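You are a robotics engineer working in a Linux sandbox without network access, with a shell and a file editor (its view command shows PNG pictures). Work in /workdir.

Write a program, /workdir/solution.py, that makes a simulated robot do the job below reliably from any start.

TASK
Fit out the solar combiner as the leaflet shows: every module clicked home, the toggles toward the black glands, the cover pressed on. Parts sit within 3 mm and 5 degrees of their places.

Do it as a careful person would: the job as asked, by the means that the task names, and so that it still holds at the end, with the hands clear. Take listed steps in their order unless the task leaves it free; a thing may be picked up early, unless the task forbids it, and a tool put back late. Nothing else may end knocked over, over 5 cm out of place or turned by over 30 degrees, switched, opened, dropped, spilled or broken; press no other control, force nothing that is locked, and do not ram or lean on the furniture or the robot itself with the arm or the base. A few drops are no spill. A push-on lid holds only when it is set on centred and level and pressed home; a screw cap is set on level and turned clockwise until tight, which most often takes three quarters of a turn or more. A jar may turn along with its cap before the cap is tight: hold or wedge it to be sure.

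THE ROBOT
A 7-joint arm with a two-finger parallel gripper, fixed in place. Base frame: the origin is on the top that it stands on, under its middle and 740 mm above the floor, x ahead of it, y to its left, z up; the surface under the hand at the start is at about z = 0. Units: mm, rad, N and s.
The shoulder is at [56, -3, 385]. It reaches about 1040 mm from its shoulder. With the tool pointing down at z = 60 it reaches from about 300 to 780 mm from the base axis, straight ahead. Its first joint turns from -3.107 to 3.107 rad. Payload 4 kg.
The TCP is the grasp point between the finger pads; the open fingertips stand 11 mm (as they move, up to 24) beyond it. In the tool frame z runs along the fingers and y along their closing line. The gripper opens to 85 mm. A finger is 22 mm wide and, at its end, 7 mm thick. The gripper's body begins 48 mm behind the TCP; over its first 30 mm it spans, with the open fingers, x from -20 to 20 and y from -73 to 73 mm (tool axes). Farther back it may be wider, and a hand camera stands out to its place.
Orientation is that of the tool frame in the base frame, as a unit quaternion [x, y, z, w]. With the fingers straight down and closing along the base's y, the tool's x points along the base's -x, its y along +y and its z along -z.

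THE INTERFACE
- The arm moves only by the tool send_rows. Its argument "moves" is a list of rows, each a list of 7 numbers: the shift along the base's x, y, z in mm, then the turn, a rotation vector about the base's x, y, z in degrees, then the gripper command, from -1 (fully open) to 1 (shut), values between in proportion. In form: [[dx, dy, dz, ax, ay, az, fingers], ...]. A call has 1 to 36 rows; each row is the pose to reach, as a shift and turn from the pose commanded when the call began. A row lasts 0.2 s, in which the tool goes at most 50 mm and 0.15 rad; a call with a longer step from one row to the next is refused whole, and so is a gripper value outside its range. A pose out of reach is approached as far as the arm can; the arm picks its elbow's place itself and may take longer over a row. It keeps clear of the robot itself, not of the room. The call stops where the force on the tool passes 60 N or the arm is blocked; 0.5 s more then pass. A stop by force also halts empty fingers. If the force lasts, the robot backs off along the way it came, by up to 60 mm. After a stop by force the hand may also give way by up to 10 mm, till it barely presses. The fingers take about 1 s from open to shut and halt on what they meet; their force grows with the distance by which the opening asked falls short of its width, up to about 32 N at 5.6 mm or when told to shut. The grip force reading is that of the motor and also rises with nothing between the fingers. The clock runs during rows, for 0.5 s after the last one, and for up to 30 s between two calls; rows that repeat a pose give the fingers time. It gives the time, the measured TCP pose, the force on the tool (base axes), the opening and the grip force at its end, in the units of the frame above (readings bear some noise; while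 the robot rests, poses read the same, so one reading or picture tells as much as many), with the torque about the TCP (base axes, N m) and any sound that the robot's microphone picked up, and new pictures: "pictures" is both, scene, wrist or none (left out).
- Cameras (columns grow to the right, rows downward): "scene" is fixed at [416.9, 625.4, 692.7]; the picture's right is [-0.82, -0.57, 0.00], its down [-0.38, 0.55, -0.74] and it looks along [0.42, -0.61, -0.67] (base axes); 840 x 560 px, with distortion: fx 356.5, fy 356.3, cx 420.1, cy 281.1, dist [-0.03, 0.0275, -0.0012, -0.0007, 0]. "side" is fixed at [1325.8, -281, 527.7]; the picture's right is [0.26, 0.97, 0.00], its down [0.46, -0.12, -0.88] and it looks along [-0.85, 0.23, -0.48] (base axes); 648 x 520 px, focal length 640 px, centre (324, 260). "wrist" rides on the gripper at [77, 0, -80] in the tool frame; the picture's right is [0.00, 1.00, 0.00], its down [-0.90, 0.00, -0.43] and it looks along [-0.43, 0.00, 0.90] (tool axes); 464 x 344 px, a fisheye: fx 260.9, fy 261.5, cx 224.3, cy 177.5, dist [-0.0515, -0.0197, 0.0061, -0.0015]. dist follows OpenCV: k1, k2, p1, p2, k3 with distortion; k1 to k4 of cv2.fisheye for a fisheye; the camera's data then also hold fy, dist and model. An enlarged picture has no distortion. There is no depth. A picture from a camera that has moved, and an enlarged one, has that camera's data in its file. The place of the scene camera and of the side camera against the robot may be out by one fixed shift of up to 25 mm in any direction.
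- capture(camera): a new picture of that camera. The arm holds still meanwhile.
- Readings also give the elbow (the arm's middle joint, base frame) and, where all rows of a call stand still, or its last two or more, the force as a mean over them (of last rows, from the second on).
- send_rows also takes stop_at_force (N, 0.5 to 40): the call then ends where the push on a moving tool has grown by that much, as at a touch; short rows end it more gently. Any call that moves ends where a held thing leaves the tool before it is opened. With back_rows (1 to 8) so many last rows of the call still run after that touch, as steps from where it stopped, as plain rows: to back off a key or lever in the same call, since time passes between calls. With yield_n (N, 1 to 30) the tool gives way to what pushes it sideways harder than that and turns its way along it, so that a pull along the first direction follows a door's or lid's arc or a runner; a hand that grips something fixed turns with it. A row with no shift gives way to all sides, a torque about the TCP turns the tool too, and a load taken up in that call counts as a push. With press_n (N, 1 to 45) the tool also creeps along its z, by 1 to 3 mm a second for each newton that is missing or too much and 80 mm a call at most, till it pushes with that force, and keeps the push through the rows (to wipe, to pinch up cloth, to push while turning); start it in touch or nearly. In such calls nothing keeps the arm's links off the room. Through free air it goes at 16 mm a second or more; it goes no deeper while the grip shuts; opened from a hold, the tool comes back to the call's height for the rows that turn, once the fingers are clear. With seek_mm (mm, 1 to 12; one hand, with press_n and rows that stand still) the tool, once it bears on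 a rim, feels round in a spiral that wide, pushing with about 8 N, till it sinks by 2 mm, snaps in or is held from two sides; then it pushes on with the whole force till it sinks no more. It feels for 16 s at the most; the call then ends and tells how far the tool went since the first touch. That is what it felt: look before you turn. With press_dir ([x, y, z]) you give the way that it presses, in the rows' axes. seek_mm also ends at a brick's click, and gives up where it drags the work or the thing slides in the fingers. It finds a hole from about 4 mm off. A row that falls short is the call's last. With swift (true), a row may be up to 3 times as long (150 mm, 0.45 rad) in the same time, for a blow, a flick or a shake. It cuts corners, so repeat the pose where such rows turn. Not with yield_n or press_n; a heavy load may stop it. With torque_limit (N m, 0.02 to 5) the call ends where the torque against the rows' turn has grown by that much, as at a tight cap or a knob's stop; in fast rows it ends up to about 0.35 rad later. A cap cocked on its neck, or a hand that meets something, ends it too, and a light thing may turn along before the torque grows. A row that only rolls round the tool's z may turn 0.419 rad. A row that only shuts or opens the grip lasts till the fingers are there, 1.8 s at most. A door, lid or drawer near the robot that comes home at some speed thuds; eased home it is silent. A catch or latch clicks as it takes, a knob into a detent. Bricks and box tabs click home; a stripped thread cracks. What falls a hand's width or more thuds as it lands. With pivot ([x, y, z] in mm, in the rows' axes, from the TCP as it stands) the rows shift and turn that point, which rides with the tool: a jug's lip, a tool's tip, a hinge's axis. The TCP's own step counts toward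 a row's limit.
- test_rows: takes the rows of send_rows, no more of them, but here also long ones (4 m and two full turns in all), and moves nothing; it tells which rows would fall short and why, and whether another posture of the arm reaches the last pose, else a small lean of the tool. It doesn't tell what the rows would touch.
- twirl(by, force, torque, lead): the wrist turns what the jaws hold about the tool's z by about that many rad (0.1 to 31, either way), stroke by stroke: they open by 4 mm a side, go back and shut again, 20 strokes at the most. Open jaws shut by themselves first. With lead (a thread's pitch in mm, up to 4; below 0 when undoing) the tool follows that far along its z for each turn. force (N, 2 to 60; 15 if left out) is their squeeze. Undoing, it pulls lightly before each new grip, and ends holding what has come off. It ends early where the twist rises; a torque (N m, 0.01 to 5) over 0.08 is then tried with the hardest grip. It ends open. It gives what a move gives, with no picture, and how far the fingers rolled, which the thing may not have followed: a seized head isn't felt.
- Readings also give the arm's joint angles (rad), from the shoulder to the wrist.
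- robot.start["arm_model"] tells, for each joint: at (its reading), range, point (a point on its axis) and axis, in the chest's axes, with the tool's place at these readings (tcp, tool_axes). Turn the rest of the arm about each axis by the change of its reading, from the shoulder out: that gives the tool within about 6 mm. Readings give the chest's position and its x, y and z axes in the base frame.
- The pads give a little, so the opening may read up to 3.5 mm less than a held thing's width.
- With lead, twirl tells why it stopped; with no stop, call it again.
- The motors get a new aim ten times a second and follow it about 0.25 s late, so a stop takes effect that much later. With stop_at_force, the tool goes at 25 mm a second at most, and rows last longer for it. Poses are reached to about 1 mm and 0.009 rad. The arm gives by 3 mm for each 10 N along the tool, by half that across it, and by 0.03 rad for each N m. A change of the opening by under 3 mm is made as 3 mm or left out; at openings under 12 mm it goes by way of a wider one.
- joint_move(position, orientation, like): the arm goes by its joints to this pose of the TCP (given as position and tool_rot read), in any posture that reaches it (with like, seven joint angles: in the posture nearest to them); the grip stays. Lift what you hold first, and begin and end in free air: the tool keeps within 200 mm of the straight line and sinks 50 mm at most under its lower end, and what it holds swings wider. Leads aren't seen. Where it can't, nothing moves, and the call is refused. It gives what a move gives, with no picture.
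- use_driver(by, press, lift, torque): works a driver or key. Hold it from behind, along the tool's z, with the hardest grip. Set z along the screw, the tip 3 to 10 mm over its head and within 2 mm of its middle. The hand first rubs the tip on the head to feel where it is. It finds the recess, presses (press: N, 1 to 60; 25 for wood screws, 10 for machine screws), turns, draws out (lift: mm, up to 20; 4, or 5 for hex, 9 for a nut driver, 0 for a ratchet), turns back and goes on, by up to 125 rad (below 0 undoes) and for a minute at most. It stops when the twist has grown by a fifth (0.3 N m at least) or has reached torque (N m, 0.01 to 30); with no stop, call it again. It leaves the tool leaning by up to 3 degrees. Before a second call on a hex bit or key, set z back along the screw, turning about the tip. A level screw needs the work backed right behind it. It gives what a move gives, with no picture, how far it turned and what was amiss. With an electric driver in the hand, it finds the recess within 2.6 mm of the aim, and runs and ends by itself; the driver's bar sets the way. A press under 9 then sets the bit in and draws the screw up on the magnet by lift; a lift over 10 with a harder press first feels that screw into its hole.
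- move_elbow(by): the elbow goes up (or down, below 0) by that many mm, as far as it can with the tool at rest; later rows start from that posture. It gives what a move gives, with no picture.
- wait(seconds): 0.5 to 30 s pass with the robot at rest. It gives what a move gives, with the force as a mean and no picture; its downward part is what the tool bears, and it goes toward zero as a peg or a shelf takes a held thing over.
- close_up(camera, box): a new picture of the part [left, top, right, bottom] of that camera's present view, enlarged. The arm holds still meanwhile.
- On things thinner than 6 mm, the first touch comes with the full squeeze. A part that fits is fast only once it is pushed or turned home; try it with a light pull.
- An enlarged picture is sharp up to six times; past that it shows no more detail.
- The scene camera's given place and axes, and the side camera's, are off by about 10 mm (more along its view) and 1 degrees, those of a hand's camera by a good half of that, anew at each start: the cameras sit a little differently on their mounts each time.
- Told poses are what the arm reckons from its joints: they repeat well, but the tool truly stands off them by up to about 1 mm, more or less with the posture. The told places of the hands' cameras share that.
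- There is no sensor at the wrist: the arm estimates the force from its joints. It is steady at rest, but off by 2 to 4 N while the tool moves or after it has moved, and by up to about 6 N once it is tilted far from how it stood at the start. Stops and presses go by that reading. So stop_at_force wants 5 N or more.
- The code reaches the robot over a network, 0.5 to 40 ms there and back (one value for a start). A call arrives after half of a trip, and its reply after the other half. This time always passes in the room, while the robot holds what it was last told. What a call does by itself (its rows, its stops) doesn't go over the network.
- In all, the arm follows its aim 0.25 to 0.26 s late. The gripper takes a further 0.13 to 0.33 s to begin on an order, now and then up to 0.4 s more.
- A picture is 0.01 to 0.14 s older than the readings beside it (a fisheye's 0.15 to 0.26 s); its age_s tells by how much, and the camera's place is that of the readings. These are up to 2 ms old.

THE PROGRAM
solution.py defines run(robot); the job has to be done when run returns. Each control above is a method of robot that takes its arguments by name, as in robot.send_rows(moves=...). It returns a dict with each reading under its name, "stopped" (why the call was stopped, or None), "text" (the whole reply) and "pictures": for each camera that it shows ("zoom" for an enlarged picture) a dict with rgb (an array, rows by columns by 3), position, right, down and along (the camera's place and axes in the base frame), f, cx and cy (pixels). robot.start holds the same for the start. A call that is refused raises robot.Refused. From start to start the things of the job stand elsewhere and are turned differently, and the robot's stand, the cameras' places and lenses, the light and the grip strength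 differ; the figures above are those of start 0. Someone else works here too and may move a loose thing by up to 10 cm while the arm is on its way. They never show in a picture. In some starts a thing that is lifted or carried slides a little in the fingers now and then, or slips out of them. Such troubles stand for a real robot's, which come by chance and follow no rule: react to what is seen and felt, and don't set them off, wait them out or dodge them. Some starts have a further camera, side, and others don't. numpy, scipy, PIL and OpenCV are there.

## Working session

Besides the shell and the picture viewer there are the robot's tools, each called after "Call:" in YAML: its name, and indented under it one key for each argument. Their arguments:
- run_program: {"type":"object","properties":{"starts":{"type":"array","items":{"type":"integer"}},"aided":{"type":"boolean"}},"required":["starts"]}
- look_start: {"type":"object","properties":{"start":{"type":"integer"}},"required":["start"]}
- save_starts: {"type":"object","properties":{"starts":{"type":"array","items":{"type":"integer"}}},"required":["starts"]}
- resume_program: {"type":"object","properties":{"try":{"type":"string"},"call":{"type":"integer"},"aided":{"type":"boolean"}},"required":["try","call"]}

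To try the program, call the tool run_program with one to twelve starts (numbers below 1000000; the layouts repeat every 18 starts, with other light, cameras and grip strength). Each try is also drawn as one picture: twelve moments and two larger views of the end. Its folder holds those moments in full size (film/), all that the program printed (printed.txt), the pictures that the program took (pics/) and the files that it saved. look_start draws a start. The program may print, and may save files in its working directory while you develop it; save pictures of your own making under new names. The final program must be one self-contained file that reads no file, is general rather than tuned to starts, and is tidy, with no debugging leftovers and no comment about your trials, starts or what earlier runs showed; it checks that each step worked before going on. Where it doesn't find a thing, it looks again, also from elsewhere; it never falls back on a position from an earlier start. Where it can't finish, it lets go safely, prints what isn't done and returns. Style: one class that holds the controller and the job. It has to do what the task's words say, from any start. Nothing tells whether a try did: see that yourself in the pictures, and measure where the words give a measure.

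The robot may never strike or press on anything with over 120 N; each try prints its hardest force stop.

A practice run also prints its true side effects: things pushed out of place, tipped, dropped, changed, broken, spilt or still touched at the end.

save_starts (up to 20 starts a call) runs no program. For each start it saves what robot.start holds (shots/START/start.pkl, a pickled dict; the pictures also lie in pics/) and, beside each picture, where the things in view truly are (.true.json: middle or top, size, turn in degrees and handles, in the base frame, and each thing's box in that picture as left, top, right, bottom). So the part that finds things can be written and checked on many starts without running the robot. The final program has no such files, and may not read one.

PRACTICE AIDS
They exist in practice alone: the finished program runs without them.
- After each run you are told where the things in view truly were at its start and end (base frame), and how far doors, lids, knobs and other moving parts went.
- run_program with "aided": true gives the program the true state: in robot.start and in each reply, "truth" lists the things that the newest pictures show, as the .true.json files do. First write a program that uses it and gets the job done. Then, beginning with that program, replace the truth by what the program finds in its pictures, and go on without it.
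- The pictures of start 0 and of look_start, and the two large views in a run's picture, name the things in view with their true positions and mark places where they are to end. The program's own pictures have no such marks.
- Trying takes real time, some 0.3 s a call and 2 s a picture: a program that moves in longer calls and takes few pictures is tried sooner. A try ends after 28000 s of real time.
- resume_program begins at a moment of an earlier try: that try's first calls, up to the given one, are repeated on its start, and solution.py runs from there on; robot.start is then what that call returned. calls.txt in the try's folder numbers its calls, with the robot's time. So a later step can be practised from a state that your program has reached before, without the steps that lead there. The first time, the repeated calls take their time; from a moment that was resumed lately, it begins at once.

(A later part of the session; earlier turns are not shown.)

View /workdir/v/a.png

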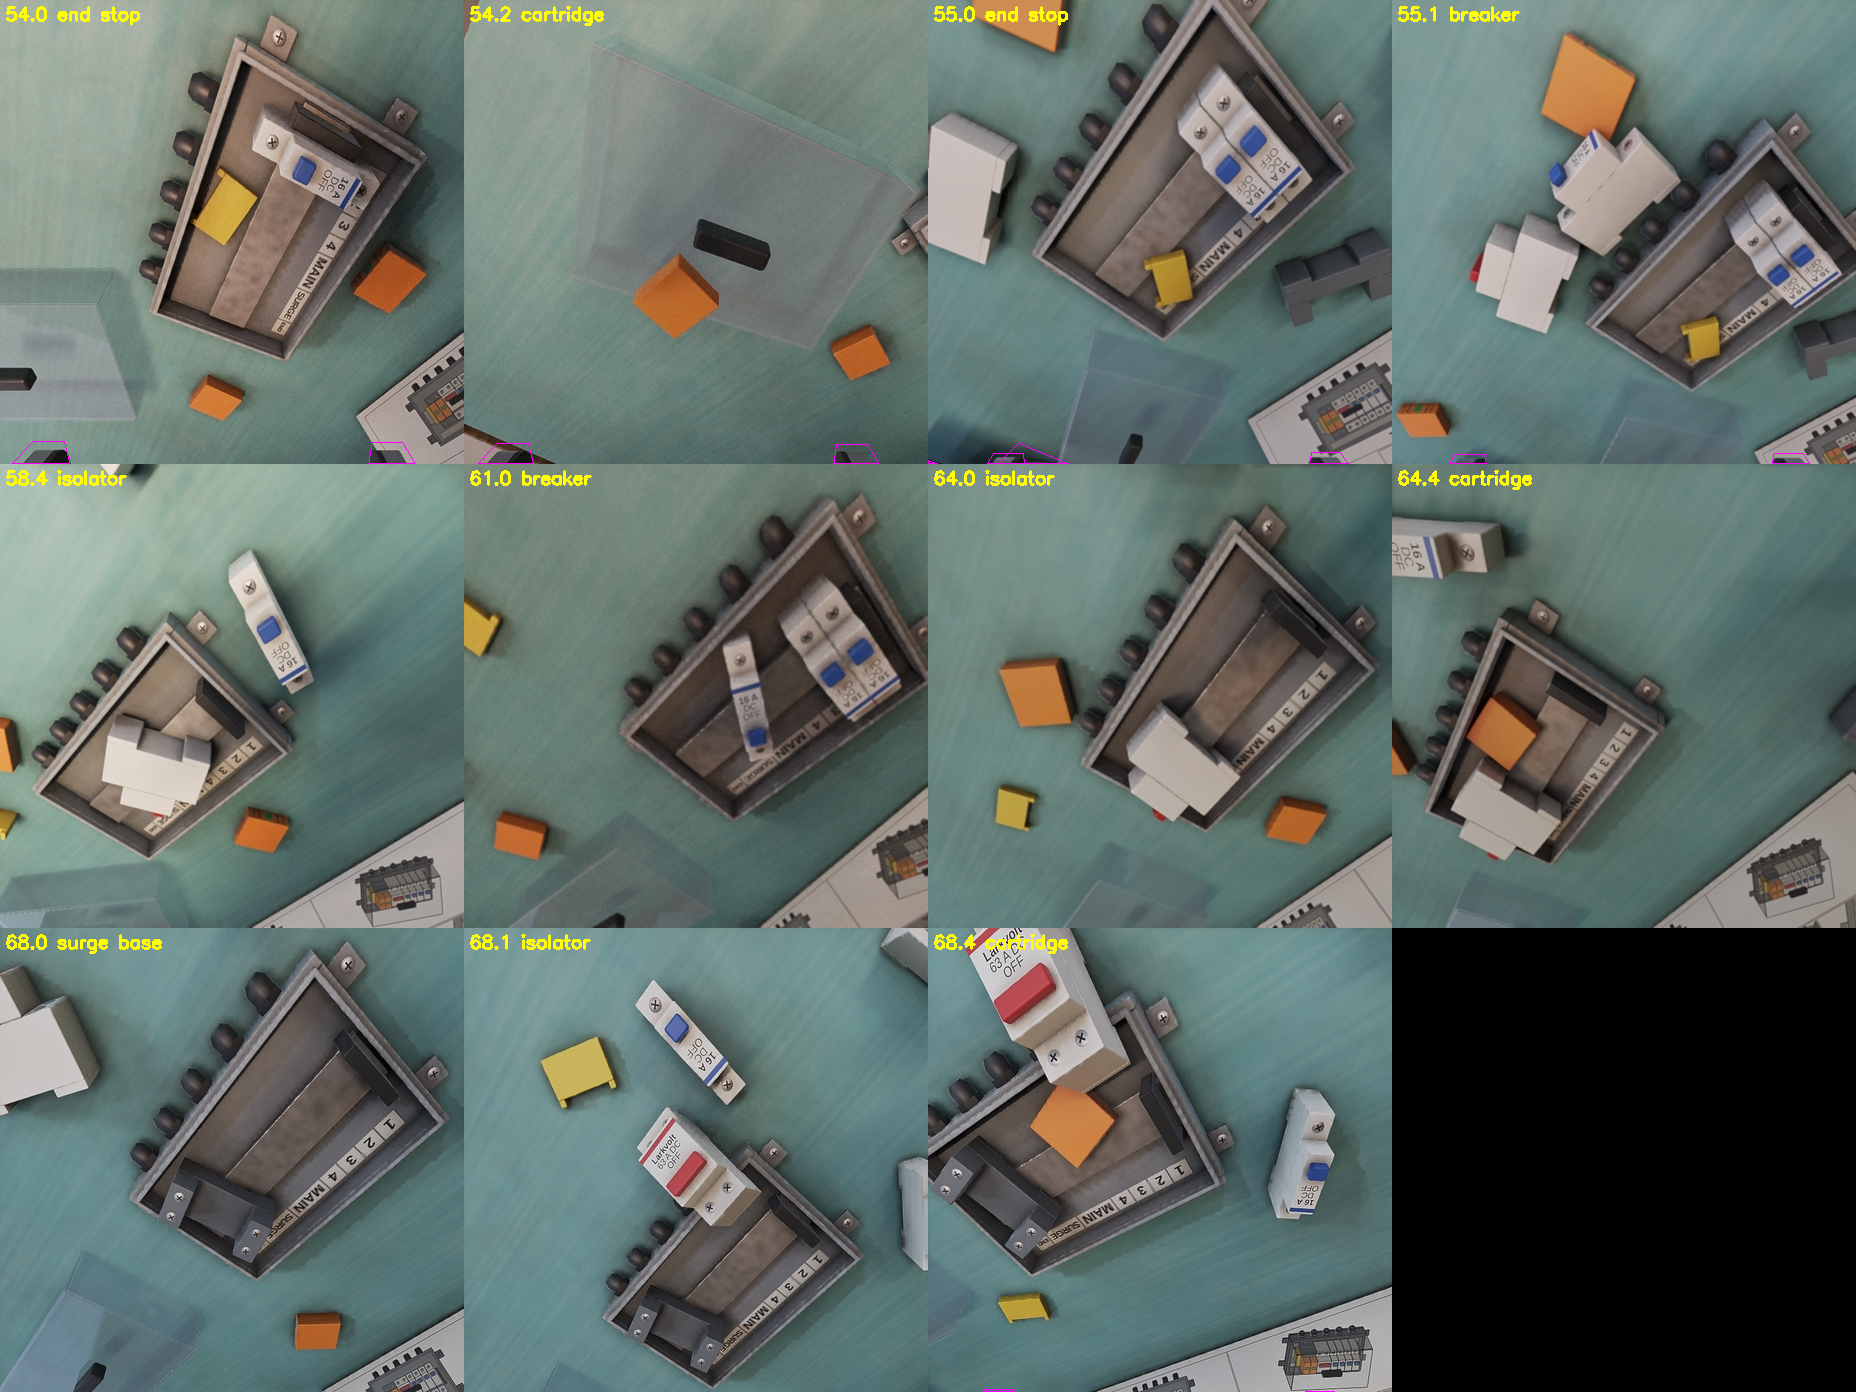

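```bash
cd /workdir && wc -l src/*.py && cat src/p1.py
```

```text
  257 src/p1.py
  473 src/p2.py
  156 src/p3.py
  268 src/p4.py
  343 src/p5.py
 1497 total
"""Fits out the solar combiner: breakers, isolator, surge base, cartridges, end stop and cover.

Lengths are in mm and forces in N. A pose is a 4x4 matrix, in the robot's base frame unless said
otherwise. The frame of the box, and of each part as it sits in the box, has x along the rail
toward the end stop, y away from the glands and z up, from the middle of its underside.
"""
import itertools
from collections import Counter
from dataclasses import dataclass
from functools import lru_cache
from types import SimpleNamespace

import cv2
import numpy as np
from scipy.fft import irfft2, next_fast_len, rfft2
from scipy.optimize import least_squares
from scipy.spatial.transform import Rotation

UP = np.array([0.0, 0.0, 1.0])


# ---------------------------------------------------------------- poses

def frame(axes=np.eye(3), origin=(0, 0, 0)):
    pose = np.eye(4)
    pose[:3, :3], pose[:3, 3] = axes, origin
    return pose


def shift(x=0.0, y=0.0, z=0.0):
    return frame(origin=(x, y, z))


def turn(x=0.0, y=0.0, z=0.0):
    """A turn by a rotation vector in degrees."""
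    return frame(cv2.Rodrigues(np.radians([x, y, z]))[0])


def about_z(angle):
    c, s = np.cos(angle), np.sin(angle)
    return np.array([[c, -s, 0], [s, c, 0], [0, 0, 1]])


def about_y(angle):
    c, s = np.cos(angle), np.sin(angle)
    return np.array([[c, 0, s], [0, 1, 0], [-s, 0, c]])


def twist(values):
    """A pose from a shift and a rotation vector in degrees."""
    return shift(*values[:3]) @ turn(*values[3:])


def inv(pose):
    return frame(pose[:3, :3].T, -pose[:3, :3].T @ pose[:3, 3])


def apply(pose, points):
    return np.asarray(points, float) @ pose[:3, :3].T + pose[:3, 3]


def rotvec(axes):
    return Rotation.from_matrix(axes).as_rotvec(degrees=True)


def near(first, second, distance, angle):
    """Whether two poses differ by less than a distance and an angle in degrees."""
    return bool(np.linalg.norm(first[:3, 3] - second[:3, 3]) < distance
                and np.sum(first[:3, :3] * second[:3, :3]) > 1 + 2 * np.cos(np.radians(angle)))


def unit(vector):
    return vector / np.linalg.norm(vector, axis=-1, keepdims=True)


def wrap(angle):
    return (angle + np.pi) % (2 * np.pi) - np.pi


def heading(vector):
    return np.degrees(np.arctan2(vector[1], vector[0]))


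# ---------------------------------------------------------------- shapes

def blocks(*rows):
    """Rows of (x0, x1, y0, y1, z0, z1) as an array of low and high corners."""
    return np.array([row[:6] for row in rows], float).reshape(-1, 3, 2).transpose(0, 2, 1)


def pair(x0, x1, y0, y1, *rest):
    return [(x0, x1, y0, y1, *rest), (x0, x1, -y1, -y0, *rest)]


def module(half, toggle, colour):
    return [*pair(-half, half, 17.85, 40, 0, 5, 'white'), (-half, half, -40, 40, 5, 44, 'white'),
            (-half, half, -22.5, 22.5, 44, 64, 'white'), (-toggle, toggle, -17, -7, 64, 70.7, colour)]


SHAPES = {
    'box': [(-98, 98, -68, 68, 0, 5.1, 'case'), *pair(-98, 98, 61.1, 68, 5.1, 25.2, 'case'),
            (91.1, 98, -61.1, 61.1, 5.1, 25.2, 'case'), (-98, -91.1, -61.1, 61.1, 5.1, 25.2, 'case'),
            *pair(-94.3, 94.3, 61.1, 64.2, 25.2, 31.5, 'case'),
            (91.1, 94.3, -61.1, 61.1, 25.2, 31.5, 'case'), (-94.3, -91.1, -61.1, 61.1, 25.2, 31.5, 'case'),
            (-76.2, 87.7, -17.2, 17.2, 5.1, 11.9, 'case'), (-75.3, 84.05, 44, 58.15, 5.1, 5.2, 'label'),
            *pair(98, 113.9, 36.3, 53.8, 0, 3.4, 'case'), *pair(-113.9, -98, 36.3, 53.8, 0, 3.4, 'case'),
            (-84.8, -76.2, -22.3, 22.3, 5.1, 39.7, 'black'),
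            *[(x - 8, x + 8, -85, -68, 5, 21, 'gland') for x in (-66, -33, 0, 33, 66)]],
    'breaker': module(8.8, 5.7, 'blue'),
    'isolator': module(17.8, 14.1, 'red'),
    'surge base': [*pair(-17.8, 17.8, 17.85, 40, 0, 5, 'slate'), (-17.8, 17.8, -40, 40, 5, 22, 'slate'),
                   *pair(-17.8, 17.8, 23, 40, 22, 44, 'slate')],
    'cartridge': [(-8.85, 8.85, -22.5, 22.5, 0, 42, 'orange'), (-5, 5, -4, 4, 42, 42.1, 'green')],
    'end stop': [*pair(-4.5, 4.5, 17.8, 22.5, 0, 5, 'yellow'), (-4.5, 4.5, -22.5, 22.5, 5, 33, 'yellow')],
    'cover': [(-98, 98, -68, 68, 0, 63, 'glass'), (-25, 25, -7, 7, 63, 77, 'handle')],
    'leaflet foot': [(-250, 250, -50, 50, -1, 0, 'table'), (-210, 210, 0, 50, 0, 1, 'white')],
}
BLOCKS = {kind: blocks(*rows) for kind, rows in SHAPES.items()}
COLOURS = {kind: np.array([row[6] for row in rows]) for kind, rows in SHAPES.items()}
CORNERS = np.array(list(itertools.product((0, 1), repeat=3)))
RESTS = {'upright': turn(), 'left': turn(y=-90), 'right': turn(y=90),
         'front': turn(x=-90), 'back': turn(x=90), 'over': turn(x=180)}


@dataclass(eq=False)
class Part:
    """A part, how well it last matched a picture, and whether its toggle or window has been seen."""
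    kind: str
    pose: np.ndarray
    merit: float = 1.0
    marked: bool = False
    inspected: bool = False

    @property
    def centre(self):
        return apply(self.pose, middle(self.kind))


def opaque(kind):
    return BLOCKS[kind][COLOURS[kind] != 'glass']


def corners(parts):
    return parts[:, None, 0] + CORNERS * (parts[:, None, 1] - parts[:, None, 0])


@lru_cache(maxsize=None)
def middle(kind):
    return (BLOCKS[kind][:, 0].min(0) + BLOCKS[kind][:, 1].max(0)) / 2


def lowest(kind, pose):
    return apply(pose, corners(BLOCKS[kind]))[..., 2].min()


@lru_cache(maxsize=None)
def height(kind, rest):
    """How high the middle of a part is in a rest."""
    return -lowest(kind, RESTS[rest] @ shift(*-middle(kind)))


def resting(kind, rest, yaw, spot):
    """The pose of a part that rests on the table with its middle over the spot."""
    return frame(about_z(np.radians(yaw)), (spot[0], spot[1], height(kind, rest))) @ RESTS[rest] @ shift(*-middle(kind))


def rest_of(pose):
    return max(RESTS, key=lambda rest: RESTS[rest][2, :3] @ pose[2, :3])


def placed(parts, pose):
    """Blocks at a pose, as rows of middle, half size and axes."""
    axes = np.broadcast_to(pose[:3, :3].ravel(), (len(parts), 9))
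    return np.c_[apply(pose, parts.mean(1)), (parts[:, 1] - parts[:, 0]) / 2, axes]


def clearance(first, second, limit=40.0):
    """The gap between two sets of placed blocks by separating axes, up to the limit."""
    axes = second[:, 6:].reshape(-1, 3, 3)
    offset = first[:, None, :3] - second[None, :, :3]
    outside = np.maximum(abs(np.einsum('abi,bij->abj', offset, axes)) - second[None, :, 3:6], 0)
    i, j = np.nonzero(np.linalg.norm(outside, axis=2) - np.linalg.norm(first[:, None, 3:6], axis=2) < limit)
    if len(i) == 0:
        return limit
    a, b = first[i, 6:].reshape(-1, 3, 3).transpose(0, 2, 1), axes[j].transpose(0, 2, 1)
    tests = np.concatenate([a, b, np.cross(a[:, :, None], b[:, None]).reshape(-1, 9, 3)], axis=1)
    gaps = (abs(tests @ offset[i, j][..., None]) - abs(tests @ a.transpose(0, 2, 1)) @ first[i, 3:6, None]
            - abs(tests @ b.transpose(0, 2, 1)) @ second[j, 3:6, None])[..., 0]
    size = np.linalg.norm(tests, axis=2)
    return min(limit, np.where(size > 0.01, gaps / np.maximum(size, 0.01), -np.inf).max(1).min())


# ---------------------------------------------------------------- the robot

SHOULDER = np.array([60.0, 0.0, 384.8])
UPPER_ARM, FOREARM, HAND = 420.8, 314.3, 309.5
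JOINT_LIMITS = np.array([2.9, 2.1, 2.9, 2.48, 2.6, 1.98, 2.9])
FULLY_OPEN = 85.0
STAND = blocks((-105, 121, -133, 216, 69, 101), (-110, 115, -100, 100, 0, 69), (-105, -30, 130, 205, 101, 1200),
               *[(10, 110, -50, 50, z, z + 85) for z in range(101, 440, 85)])
DOWN = frame(np.diag([1.0, -1.0, -1.0]))
HAND_BODY = blocks((-38, 38, -42, 42, -110, -48), (-20, 20, -73, 73, -78, -48), (38, 97, -20, 20, -116, -73),
                   (-54, -28, -30, 30, -119, -78), (-47, 47, -47, 47, -355, -110), (0, 82, -47, 47, -165, -135))


def fingertip(width):
    """How far the fingertips stand beyond the TCP at an opening."""
    return np.sqrt(57.5 ** 2 - (width / 2 - 5.7) ** 2) - 33


def fingers(narrow, wide):
    """The room that pads and links take, in the tool frame, between two openings."""
    far, near = fingertip(narrow), fingertip(wide)
    return blocks(*pair(-11, 11, narrow / 2, wide / 2 + 7.5, near - 20, far),
                  *pair(-13, 13, narrow / 2, wide / 2 + 15, near - 38, far - 20),
                  *pair(-20, 20, narrow / 2, wide / 2 + 30, -48, far - 37), (-20, 20, -wide / 2, wide / 2, -60, -45))


def links(q):
    """Poses of the upper arm (at the shoulder), the forearm (at the elbow) and the tool."""
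    upper = about_z(q[0]) @ about_y(q[1])
    fore = upper @ about_z(-q[2]) @ about_y(q[3])
    tool = fore @ about_z(-q[4]) @ about_y(q[5]) @ about_z(np.pi - q[6])
    elbow = SHOULDER + UPPER_ARM * upper[:, 2]
    return (frame(upper, SHOULDER), frame(fore, elbow),
            frame(tool, elbow + FOREARM * fore[:, 2] + HAND * tool[:, 2]))


def posture(tool):
    """Joint angles that put the tool at a pose with the elbow as upright as may be, or None."""
    reach = tool[:3, 3] - HAND * tool[:3, 2] - SHOULDER
    length = np.linalg.norm(reach)
    if not 255 < length < 730:
        return None
    along = reach / length
    up = unit(UP - along * along[2])
    side = unit(np.array([along[1], -along[0], 0]))
    flat = np.arctan(tool[:3, 2] @ side / (tool[:3, 2] @ up + 1e-9))
    foot = (UPPER_ARM ** 2 - FOREARM ** 2 + length ** 2) / (2 * length)
    for swivel in (0, np.clip(flat, -0.3, 0.3), 0.3, -0.3, 0.6, -0.6):
        elbow = foot * along + np.sqrt(UPPER_ARM ** 2 - foot ** 2) * (up * np.cos(swivel) + side * np.sin(swivel))
        q1, q2 = np.arctan2(elbow[1], elbow[0]), np.arccos(elbow[2] / UPPER_ARM)
        if elbow[:2] @ reach[:2] < 0:
            q1, q2 = wrap(q1 + np.pi), -q2
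        upper = about_z(q1) @ about_y(q2)
        fore = upper.T @ (reach - elbow) / FOREARM
        q3, q4 = -np.arctan2(fore[1], fore[0]), np.arccos(min(fore[2], 1))
        hand = (upper @ about_z(-q3) @ about_y(q4)).T @ tool[:3, :3]
        q5, q6 = -np.arctan2(hand[1, 2], hand[0, 2]), np.arccos(min(hand[2, 2], 1))
        q7 = np.pi - np.arctan2(hand[2, 1], -hand[2, 0])
        if abs(q5) > 2:
            q5, q6, q7 = q5 + np.pi, -q6, q7 + np.pi
        q = wrap(np.array([q1, q2, q3, q4, q5, q6, q7]))
        if (abs(q) < JOINT_LIMITS).all() and (abs(q6) > 0.2 or swivel == flat):
            return q
    return None
```

```bash
cd /workdir && cat src/p2.py
```

```text
# ---------------------------------------------------------------- pictures

MARKS = ('blue', 'red', 'green')
SMALL_MARKS = {'blue': 10.0, 'red': 10.0, 'green': 10.0, 'handle': 8.0, 'gland': 4.0}
ROUNDING = {'case': 0.5, 'label': 0.5, 'handle': 2.0, 'glass': 0.0, 'green': 0.0}
GOOD_MATCH, FAIR_MATCH = 0.6, 0.42
EITHER_WAY = ('upright', 'left', 'front', 'over')
RESTS_TO_TRY = {'breaker': tuple(RESTS)[:5], 'isolator': tuple(RESTS)[:5], 'surge base': EITHER_WAY,
                'cartridge': EITHER_WAY, 'end stop': EITHER_WAY, 'cover': ('upright',)}
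KINDS_BY_COLOUR = {'vivid': ('cartridge', 'end stop'), 'white': ('breaker', 'isolator', 'surge base'),
                   'dark': ('surge base', 'cover')}
LOOKALIKES = {'breaker': [turn(z=180)], 'isolator': [turn(z=180)], 'cartridge': [turn(x=90), turn(x=180), turn(x=-90)]}
MAP_OF = {'handle': 'dark', 'gland': 'dark', 'black': 'dark', 'orange': 'vivid', 'yellow': 'vivid', 'slate': 'case',
          'label': 'case'}


def make_view(picture):
    axes = Rotation.from_matrix(np.c_[picture['right'], picture['down'], picture['along']]).as_matrix()
    pose = frame(axes, picture['position'])
    return SimpleNamespace(image=cv2.GaussianBlur(picture['rgb'].astype(np.float32), (0, 0), 0.7),
                           pose=pose, told=pose, f=picture['f'], centre=np.array([picture['cx'], picture['cy']]),
                           size=np.array(picture['rgb'].shape[1::-1]), screens=[], maps=None)


def project(view, points):
    local = apply(inv(view.pose), points)
    return view.centre + view.f * local[..., :2] / np.maximum(local[..., 2:], 1.0)


def ground(view, pixels, height):
    """Where the rays through these pixels meet a level plane."""
    pixels = np.atleast_2d(pixels)
    rays = np.c_[(pixels - view.centre) / view.f, np.ones(len(pixels))] @ view.pose[:3, :3].T
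    return view.pose[:3, 3] + rays * (height - view.pose[2, 3]) / np.minimum(rays[:, 2:], -0.05)


def outline(view, parts, pose, image=None, values=itertools.repeat(1)):
    """Paints the blocks, in their order, as the view sees them."""
    image = np.zeros(view.size[::-1], np.uint8) if image is None else image
    points = apply(pose, corners(parts))
    ahead = ((points - view.pose[:3, 3]) @ view.pose[:3, 2]).min(1) > 10
    for pixels, shown, value in zip(project(view, points), ahead, values):
        if shown:
            cv2.fillConvexPoly(image, cv2.convexHull(np.round(pixels * 16).astype(np.int32)), int(value), shift=4)
    return image


def paint(view, kind, pose):
    """For each colour of a part, where the view should show it."""
    parts, colours = BLOCKS[kind], COLOURS[kind]
    names = list(dict.fromkeys(colours))
    facing = apply(inv(pose), view.pose[:3, 3])[2] > parts[:, 0, 2]
    order = np.argsort(np.where(colours == names[0], 1, 2 * facing), kind='stable')
    labels = outline(view, parts[order], pose, values=[names.index(c) + 1 for c in colours[order]])
    return {name: labels == k + 1 for k, name in enumerate(names) if name != 'glass'}


def ramp(values, low, high):
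    return np.clip((values - low) / (high - low), 0, 1)


def colour_maps(view):
    """How much each pixel looks like each colour (0 to 1), judged against the table around it."""
    if view.maps is None:
        log = np.log(view.image + 8)
        features = np.dstack([log[..., 1] - log[..., 0], log[..., 1] - log[..., 2], log[..., 1]])
        small = cv2.resize(features, (58, 58), interpolation=cv2.INTER_AREA)
        plausible = (small[..., 1] > -0.15) & (small[..., 2] > np.percentile(small[..., 2], 75) - 0.9)
        table = plausible & (small[..., 0] > np.percentile(small[..., 0][plausible], 85) - 0.1)
        for _ in range(3):
            weight = cv2.GaussianBlur(table.astype(np.float32), (0, 0), 7)[..., None]
            level = cv2.GaussianBlur(small * table[..., None], (0, 0), 7)
            level = (level + 0.01 * np.median(small[table], axis=0)) / (weight + 0.01)
            table = plausible & (small[..., 0] > level[..., 0] - 0.05) & (small[..., 2] > level[..., 2] - 0.4)
        teal, warm, light = cv2.split(features - cv2.resize(level, tuple(view.size)))
        bare = ramp(teal, -0.045, -0.105)
        plain = ramp(warm, 0.35, 0.2) * ramp(warm, -0.3, -0.15) * ramp(teal, -0.6, -0.45)
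        dark = ramp(light, -0.25, -0.6) * ramp(teal, 0.05, -0.05) * ramp(warm, 0.45, 0.3)
        vivid = ramp(warm, 0.15, 0.28)
        reddish = ramp(-features[..., 0] / np.maximum(warm, 0.1), 0.2, 0.45)
        view.maps = {
            'table': (1 - bare) * (1 - dark) * (1 - vivid) * ramp(warm, -0.3, -0.15),
            'white': bare * plain * ramp(light, -1.0, -0.6),
            'dark': np.maximum(dark, bare * plain * ramp(light, -0.05, -0.25)),
            'case': np.maximum(bare, dark),
            'slate': np.maximum(dark, bare * plain * ramp(light, 0.15, -0.15)),
            'vivid': vivid * np.maximum(bare, 1 - dark),
            'orange': vivid * reddish,
            'yellow': vivid * (1 - reddish),
            'blue': ramp(warm, -0.15, -0.3),
            'red': ramp(teal, -0.45, -0.65) * ramp(warm, 0.45, 0.3),
            'green': vivid * ramp(teal, -0.1, 0.0),
        }
    return view.maps


def gains(view):
    """The colour maps as votes from -1 to 1; pixels behind the view's screens cast none."""
    free = np.ones(view.size[::-1], np.float32)
    for parts, pose in view.screens:
        free[outline(view, parts, pose) > 0] = 0
    return {name: (2 * value - 1).astype(np.float32) * free for name, value in colour_maps(view).items()}


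def from_above(view, maps, point, span, step):
    """The maps as a camera at the same place would see them looking straight down at a point."""
    count = int(2 * span / step) | 1
    top = SimpleNamespace(pose=frame(np.diag([1.0, -1.0, -1.0]), view.pose[:3, 3]), size=np.array([count, count]),
                          f=(view.pose[2, 3] - point[2]) / step, centre=np.zeros(2))
    top.centre = count // 2 - project(top, point)
    pixels = np.stack(np.meshgrid(np.arange(count), np.arange(count)), axis=-1).reshape(-1, 2)
    source = project(view, ground(top, pixels, point[2])).astype(np.float32).reshape(count, count, 2)
    return top, {name: cv2.remap(value, source, None, cv2.INTER_LINEAR) for name, value in maps.items()}


def match(view, votes, kind, rests, point, span, step, yaws, ring=0):
    """Tries a part at every place within span of a point; gives (score, pose) for each rest and yaw, best first."""
    radius = 0.62 * np.linalg.norm(opaque(kind)[:, 1].max(0) - opaque(kind)[:, 0].min(0)) + ring + 8
    names = {MAP_OF.get(colour, colour) for colour in COLOURS[kind] if colour != 'glass'} | {'table'}
    top, maps = from_above(view, {name: votes[name] for name in names}, point, span + radius, step)
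    size, margin = [next_fast_len(int(top.size[0]), real=True)] * 2, int(span / step)
    spectra = {name: rfft2(value, size) for name, value in maps.items()}
    stamp = SimpleNamespace(pose=top.pose, f=top.f, centre=top.centre - margin, size=top.size - 2 * margin)
    found = []
    for rest in rests:
        level = point[2] if kind == 'cover' else height(kind, rest)
        centre = ground(top, top.size // 2, level)[0]
        for yaw in yaws:
            masks = paint(stamp, kind, resting(kind, rest, yaw, centre))
            layers = [(MAP_OF.get(name, name), mask, SMALL_MARKS.get(name, 1.0)) for name, mask in masks.items()]
            if ring:
                body = np.any(list(masks.values()), axis=0).astype(np.uint8)
                layers.append(('table', cv2.dilate(body, np.ones((3, 3)), iterations=round(ring / step)) > body, 2.0))
            score = irfft2(sum(spectra[name] * rfft2(np.float32(weight) * mask, size).conj()
                               for name, mask, weight in layers), size)
            _, best, _, peak = cv2.minMaxLoc(score[:2 * margin + 1, :2 * margin + 1])
            spot = ground(top, top.size // 2 + np.array(peak) - margin, level)[0]
            found.append((best * step ** 2, resting(kind, rest, yaw, spot)))
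    return sorted(found, key=lambda item: -item[0])


@lru_cache(maxsize=None)
def edges(kind):
    """A part's edges in short pieces: middles, half vectors, the two face normals, rounding, worth."""
    parts, pieces = BLOCKS[kind], []
    for (low, high), colour in zip(parts, COLOURS[kind]):
        step, worth = 14 if kind == 'box' or colour == 'glass' else 6, 0.1 if colour == 'glass' else 1.0
        for axis, ends in itertools.product(range(3), itertools.product((-1, 1), repeat=2)):
            length = high[axis] - low[axis]
            if length < 3 or colour == 'gland':
                continue
            along, first, second = np.roll(np.eye(3), -axis, axis=0) * [[1], [ends[0]], [ends[1]]]
            count = int(np.ceil(length / step))
            for k in range(count):
                point = (low + high) / 2 + (high - low) * ((first + second) / 2 + along * ((k + 0.5) / count - 0.5))
                probes = point + 0.04 * np.array([first + second, first - second, second - first])
                filled = ((probes[:, None] > parts[:, 0]) & (probes[:, None] < parts[:, 1])).all(2).any(1)
                if not filled.any() or (filled[0] and filled.sum() == 2):
                    rounding = 0 if filled.any() else ROUNDING.get(colour, 0.8)
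                    pieces.append((point, along * length / count / 2, first, second, rounding, worth))
    return [np.array(column) for column in zip(*pieces)]


def hidden(points, eye, parts):
    """Which points are screened from the eye by the blocks, all in one frame."""
    ray = eye - points
    ray = np.where(abs(ray) < 1e-9, 1e-9, ray)[:, None]
    first, second = (parts[:, 0] + 0.02 - points[:, None]) / ray, (parts[:, 1] - 0.02 - points[:, None]) / ray
    enter, leave = np.minimum(first, second).max(2), np.maximum(first, second).min(2)
    return ((enter < leave) & (leave > 1e-4) & (enter < 1)).any(1)


def unscreened(view, points, others, border=2):
    """Which points are in the picture and not behind its screens or the other things."""
    pixels = project(view, points)
    seen = (pixels > border).all(1) & (pixels < view.size - 1 - border).all(1)
    for parts, place in [*view.screens, *others]:
        seen[seen] = ~hidden(apply(inv(place), points[seen]), apply(inv(place), view.pose[:3, 3]), parts)
    return seen


def trace(view, kind, pose, reach, others):
    """For each visible piece of edge, the picture's contrast across it, out to reach on both sides."""
    points, halves, first, second, rounding, worth = edges(kind)
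    eye = apply(inv(pose), view.pose[:3, 3])
    world = apply(pose, points)
    pixels = project(view, world)
    run = project(view, apply(pose, points + halves)) - pixels
    seen = unscreened(view, world, [(opaque(kind), pose), *others], border=6) & (np.linalg.norm(run, axis=1) > 1.2)
    if seen.sum() < 8:
        return None
    points, halves, first, second, rounding, run = (
        column[seen] for column in (points, halves, first, second, rounding, run))
    normal = unit(np.cross(halves, points - eye))
    a, b = (normal * first).sum(1, keepdims=True), (normal * second).sum(1, keepdims=True)
    inward = np.where(a * b > 0, normal * np.sign(a + b) - first - second, -0.29 * (first + second))
    points = points + inward * rounding[:, None]
    pixels, across = project(view, apply(pose, points)), unit(run[:, ::-1] * [-1, 1])
    grain = apply(inv(view.pose) @ pose, points)[:, 2] / view.f
    count = int(2 * max(1.5, reach / np.median(grain))) + 2
    grid = (pixels[:, None, None] + across[:, None, None] * np.arange(-count - 1, count + 2)[:, None, None] / 2
            + run[:, None, None] * np.linspace(-0.75, 0.75, 7)[:, None])
    samples = cv2.remap(view.image, grid.reshape(len(pixels), -1, 2).astype(np.float32), None, cv2.INTER_LINEAR,
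                        borderMode=cv2.BORDER_REPLICATE).reshape(len(pixels), -1, 7, 3).mean(2)
    return SimpleNamespace(points=points, pixels=pixels, across=across, grain=grain, worth=worth[seen],
                           steps=np.arange(-count, count + 1) / 2,
                           contrast=np.linalg.norm(samples[:, 2:] - samples[:, :-2], axis=2))


def sweep(view, kind, pose, spread, others, axes):
    """Tries a grid of poses within the spread; gives the one with most contrast on its edges, and the grid's step."""
    pivot = frame(axes, apply(pose, middle(kind)))
    lever = np.linalg.norm(edges(kind)[0] - middle(kind), axis=1).max()
    seen = trace(view, kind, pose, 1.5 * (np.linalg.norm(spread[:3]) + lever * np.radians(max(spread[3:]))), others)
    if seen is None:
        return pose, 1.0
    moves = [pivot @ twist(unit_step) @ inv(pivot) @ pose for unit_step in np.eye(6)]
    slopes = np.array([((project(view, apply(moved, seen.points)) - seen.pixels) * seen.across).sum(1) for moved in moves])
    extent = 1.3 * np.array(spread) * np.sqrt((slopes ** 2).mean(1))
    step = 1.0
    while np.prod(2 * (extent // step) + 1) > 8000:
        step *= 1.15
    grid = np.stack(np.meshgrid(*[np.arange(-n, n + 1) * 1.3 * s * step / max(e, 1e-9)
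                                  for n, s, e in zip(extent // step, spread, extent)]), axis=-1).reshape(-1, 6)
    profile = np.sqrt(np.minimum(seen.contrast, 25))
    profile = cv2.GaussianBlur(cv2.dilate(profile, np.ones((1, int(1.5 * step) | 1))), (0, 0), step, sigmaY=0.01)
    index = np.clip(np.rint(2 * grid @ slopes).astype(int) + len(seen.steps) // 2, 0, len(seen.steps) - 1)
    score = profile[np.arange(len(profile)), index].mean(1) - 0.02 * ((grid / spread) ** 2).sum(1)
    return pivot @ twist(grid[score.argmax()]) @ inv(pivot) @ pose, step * np.median(seen.grain)


def fit(view, kind, expected, spread, others=(), axes=np.eye(3)):
    """The pose at which a part's edges lie on those in the view, and how well they do (0 to 1).

    Spread is how far that may well be from the expected pose, along and about the axes (mm, degrees).
    """
    scale = np.r_[1, 1, 1, [np.pi / 180] * 3]
    firmness = 1 / (np.array(spread) * scale) ** 2
    pose, step = sweep(view, kind, expected, spread, others, axes)
    for reach in (2.0 * step + 0.5, 1.2 * step + 0.4, 0.8, 0.6):
        seen = trace(view, kind, pose, reach, others)
        if seen is None:
            return pose, 0.0
        contrast, steps = seen.contrast, seen.steps[1:-1]
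        peaks = (contrast[:, 1:-1] >= contrast[:, 2:]) & (contrast[:, 1:-1] > contrast[:, :-2])
        best = (np.sqrt(contrast[:, 1:-1]) * peaks * np.exp(-(steps / steps[-1]) ** 2)).argmax(1)
        before, peak, after = (contrast[np.arange(len(best)), best + k] for k in range(3))
        offset = steps[best] + 0.25 * np.clip((before - after) / np.minimum(before - 2 * peak + after, -1e-6), -1, 1)
        found = (seen.pixels + seen.across * offset[:, None] - view.centre) / view.f
        planes = unit(np.c_[seen.across, -(seen.across * found).sum(1)]) @ view.pose[:3, :3].T
        strength = ramp(peak, 1.0, 10) * peaks.any(1)
        noise = 0.12 + 0.4 * seen.grain
        for _ in range(3):
            world, pivot = apply(pose, seen.points), apply(pose, middle(kind))
            miss = ((world - view.pose[:3, 3]) * planes).sum(1)
            weight = strength / (1 + (miss / np.maximum(noise, reach / 3)) ** 2) / (3 * noise) ** 2
            slopes = np.c_[planes @ axes, np.cross(world - pivot, planes) @ axes]
            drift = np.r_[(pivot - apply(expected, middle(kind))) @ axes,
                          rotvec(pose[:3, :3] @ expected[:3, :3].T) @ axes] * scale
            change = -np.linalg.solve(slopes.T * weight @ slopes + np.diag(firmness),
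                                      slopes.T @ (weight * miss) + firmness * drift)
            pose = frame(axes, pivot) @ twist(change / scale) @ inv(frame(axes, pivot)) @ pose
    return pose, np.average(np.exp(-0.5 * (miss / (1.5 * noise)) ** 2) * np.sqrt(strength), weights=seen.worth)


def box_in(view, point, span, yaws):
    """The box's pose in one view, and how well its edges agree."""
    _, guess = match(view, gains(view), 'box', ['upright'], point, span, 2.5, yaws, ring=12)[0]
    pose, _ = fit(view, 'box', guess, (6, 6, 9, 0.6, 0.6, 2))
    return fit(view, 'box', pose, (2, 2, 4, 1, 1, 1))


def right_way_round(view, box):
    """How much better the pose fits than its half turn, by the label strip, the black stop and the glands."""
    def rating(pose):
        masks = paint(view, 'box', pose)
        label, stop = (np.log(view.image[masks[name]] + 8).mean() for name in ('label', 'black'))
        return label - stop - colour_maps(view)['table'][masks['gland']].mean()
    return rating(box) - rating(box @ turn(z=180))


def calibrate(views, poses):
    """The wrist camera's true seat on its mount and the box's pose, from the box as each view shows it."""
    level = shift(*poses[0][:2, 3]) @ turn(z=heading(poses[0][:3, 0]))
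    marks = corners(blocks((-70, 70, -45, 45, 5, 30)))[0]
    best = np.zeros(12)
    for spread in (2.5, 1.5, None):
        relative = [inv(view.pose) @ pose for view, pose in zip(views, poses)]

        def misses(x):
            gaps = [apply(view.told @ twist(x[:6]) @ seen, marks) - apply(level @ twist(x[6:]), marks)
                    for view, seen in zip(views, relative)]
            return np.r_[np.ravel(gaps) / 1.2, x / [8, 8, 8, 1, 1, 1, 30, 30, 0.4, 0.1, 0.1, 3]]

        best = least_squares(misses, best, loss='soft_l1').x
        mount, box = twist(best[:6]), level @ twist(best[6:])
        for view in views:
            view.pose = view.told @ mount
        if spread:
            poses = [fit(view, 'box', box, (spread, spread, spread, 0.4, 0.4, 0.4))[0] for view in views]
    return mount, box


def solid(part):
    """A part as a screen: its opaque blocks and its pose."""
    return opaque(part.kind), part.pose


def bulk(part):
    return placed(BLOCKS[part.kind], part.pose)


def covering(view, screens):
    covered = np.zeros(view.size[::-1], np.uint8)
    for parts, pose in screens:
        outline(view, parts, pose, covered)
    return covered


def in_sight(view, kind, pose, others):
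    """The share of a part's corners that are in the picture and not behind something else."""
    return unscreened(view, apply(pose, corners(opaque(kind)).reshape(-1, 3)), others).mean()


def examine(view, kind, pose, others, lenient=False, yaw_spread=4):
    """Fits a part near a pose and rates it; unless lenient, a toggle or window that fails to show rules it out."""
    pose, merit = fit(view, kind, pose, (3, 3, 1.0, 0.2, 0.2, yaw_spread), others)
    factor, marked = colour_rating(view, kind, pose, others, lenient)
    return Part(kind, pose, merit * factor * (0.85 if rest_of(pose) in ('front', 'back', 'over') else 1.0), marked)


@lru_cache(maxsize=None)
def skin(kind):
    """Points spread over a part's faces, clear of their edges: places, normals times area, and colours."""
    found = []
    for (low, high), colour in zip(BLOCKS[kind], COLOURS[kind]):
        counts = np.ceil((high - low) / (2.5 if colour in MARKS else 7))
        ticks = [np.linspace(a + 1.3, b - 1.3, int(n)) for a, b, n in zip(low, high, counts)]
        for axis, side in itertools.product(range(3), (-1, 1)):
            face = [[(low, high)[side > 0][k]] if k == axis else ticks[k] for k in range(3)]
            areas = np.delete((high - low) / counts, axis)
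            if areas.min() > 1:
                found += [(point, side * np.eye(3)[axis] * areas.prod(), colour) for point in itertools.product(*face)]
    return [np.array(column) for column in zip(*found)]


def colour_rating(view, kind, pose, others, lenient):
    """A factor for how well a part's colours show where they should, and whether its toggle or window does."""
    points, normals, colours = skin(kind)
    area = (normals * unit(apply(inv(pose), view.pose[:3, 3]) - points)).sum(1)
    shown = area > 0.22 * np.linalg.norm(normals, axis=1)
    shown[shown] = unscreened(view, apply(pose, points[shown]), [(opaque(kind), pose), *others])
    column, row = np.rint(project(view, apply(pose, points))).astype(int).T

    def share(name, where):
        return np.average(colour_maps(view)[name][row[where], column[where]], weights=area[where])

    grain = np.linalg.norm(apply(pose, middle(kind)) - view.pose[:3, 3]) / view.f
    factor, marked = 1.0, False
    for colour in set(colours) - {'glass'}:
        own = shown & (colours == colour)
        if colour in MARKS:
            if area[own].sum() > 22 * max(1, grain ** 2):
                marked = bool(share(colour, own) > 0.25)
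                factor *= 1.15 if marked else 0.8 * lenient
        elif area[own].sum() < 120:
            factor = 0
        elif colour == 'handle':
            around = shown & ~own & (abs(points - (0, 0, 63)) < (38, 20, 1)).all(1)
            contrast = share('dark', own) - (0 if lenient or not around.any() else share('dark', around))
            factor *= 1.25 * ramp(contrast, 0.3, 0.65)
        else:
            factor *= ramp(1 - share('table', own), 0.3, 0.7) * (0.75 + 0.25 * ramp(share(colour, own), 0.1, 0.6))
    return float(factor), marked


def thickest(view, patch):
    """The pixel deepest inside a patch, and that depth in mm."""
    depth = cv2.distanceTransform(np.pad(patch.astype(np.uint8), 1), cv2.DIST_L2, 3)[1:-1, 1:-1]
    _, radius, _, pixel = cv2.minMaxLoc(depth)
    return pixel, radius * apply(inv(view.pose), ground(view, pixel, 20)[0])[2] / view.f


def table_in(view):
    """The part of the picture that shows the table and what is on it."""
    table = cv2.morphologyEx((colour_maps(view)['table'] > 0.7).astype(np.uint8), cv2.MORPH_OPEN, np.ones((11, 11)))
    count, labels, stats, _ = cv2.connectedComponentsWithStats(table)
    if count > 1:
        large = 1 + np.flatnonzero(stats[1:, cv2.CC_STAT_AREA] > 0.2 * stats[1:, cv2.CC_STAT_AREA].max())
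        table = np.isin(labels, large).astype(np.uint8)
        cv2.fillConvexPoly(table, cv2.convexHull(cv2.findNonZero(table)), 1)
    return table


def candidates(view, votes, kinds, pixel):
    """The likeliest ways for a part of these kinds to make the patch of colour round a pixel."""
    for kind in kinds:
        level, span, ring = (70, 24, 6) if kind == 'cover' else (25, 40, 0)
        guesses = match(view, votes, kind, RESTS_TO_TRY[kind], ground(view, pixel, level)[0], span, 2.0,
                        range(0, 180, 6) if kind == 'cover' else range(0, 360, 12), ring)
        taken = []
        for score, pose in guesses:
            if score < max(300, 0.65 * guesses[0][0]):
                break
            same_rest = [other for other in taken if other[2, :3] @ pose[2, :3] > 0.9]
            if len(same_rest) < 4 and all(np.sum(pose[:3, :3] * other[:3, :3]) < 2.85 for other in same_rest):
                taken.append(pose)
                yield kind, pose


def recheck(view, part, others):
    """A part fitted anew; where its toggle or window does not show, also in the ways that give the same outline."""
    best = own = examine(view, part.kind, part.pose, others, lenient=part.marked)
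    centre = shift(*middle(part.kind))
    for twin in () if own.marked else LOOKALIKES.get(part.kind, ()):
        pose = own.pose @ centre @ twin @ inv(centre)
        rival = examine(view, part.kind, shift(z=lowest(part.kind, own.pose) - lowest(part.kind, pose)) @ pose, others)
        if rival.merit > best.merit + 0.05 and (rival.marked or not part.marked):
            best = rival
    own.marked |= part.marked
    return best


def settle(parts, new):
    """The parts with a new one among them, unless a better match already takes up its room."""
    rivals = [part for part in parts if clearance(bulk(part), bulk(new)) < -3]
    if any(rival.merit >= new.merit + 0.15 * new.inspected for rival in rivals):
        return parts
    return [part for part in parts if part not in rivals] + [new]


def scan(view, known, standing, suspect=None):
    """The loose parts as they are now: known ones checked against the view, and new ones found in it."""
    parts, doubtful = [], []
    for k, part in enumerate(known):
        others, sure = standing + [solid(other) for other in parts + known[k + 1:]], True
        if in_sight(view, part.kind, part.pose, others) >= 0.85:
            seen = recheck(view, part, others)
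            sure = part is not suspect and seen.merit > np.clip(part.merit - 0.2, GOOD_MATCH, 0.7)
            if seen.merit < FAIR_MATCH:
                continue
            part.pose, part.merit, part.marked = seen.pose, seen.merit, seen.marked
        (parts if sure else doubtful).append(part)
    votes = gains(view)
    furniture = np.concatenate([placed(*screen) for screen in standing])
    off_table = 1 - table_in(view)
    for colour, kinds in KINDS_BY_COLOUR.items():
        tried = off_table.copy()
        for _ in range(7):
            others = standing + [solid(part) for part in parts]
            covered = covering(view, view.screens + others)
            patch = cv2.morphologyEx((votes[colour] > 0.2).astype(np.uint8), cv2.MORPH_CLOSE, np.ones((3, 3)))
            pixel, depth = thickest(view, patch > cv2.dilate(tried | covered, np.ones((3, 3))))
            if depth < 4.5:
                break
            free = {name: value * (covered == 0) for name, value in votes.items()}
            options = [examine(view, kind, pose, others, yaw_spread=7) for kind, pose in candidates(view, free, kinds, pixel)
                       if clearance(placed(BLOCKS[kind], pose), furniture) > -5 and in_sight(view, kind, pose, others) >= 0.5]
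            best = max(options, key=lambda part: part.merit, default=None)
            best = best and recheck(view, best, others)
            if best and best.merit > GOOD_MATCH and in_sight(view, best.kind, best.pose, others) >= 0.85:
                parts = settle(parts, best)
            if best not in parts:
                cv2.circle(tried, pixel, int(35 * view.f / np.linalg.norm(ground(view, pixel, 20) - view.pose[:3, 3])), 1, -1)
    for part in doubtful:
        for other in [other for other in parts if other.kind == part.kind and other not in known]:
            for pose in alike(other.kind, other.pose):
                if near(pose, part.pose, 4, 8):
                    part.pose, part.merit = max((part.pose, part.merit), (pose, other.merit), key=lambda fitted: fitted[1])
                    parts.remove(other)
        parts = settle(parts, part)
    return parts
```

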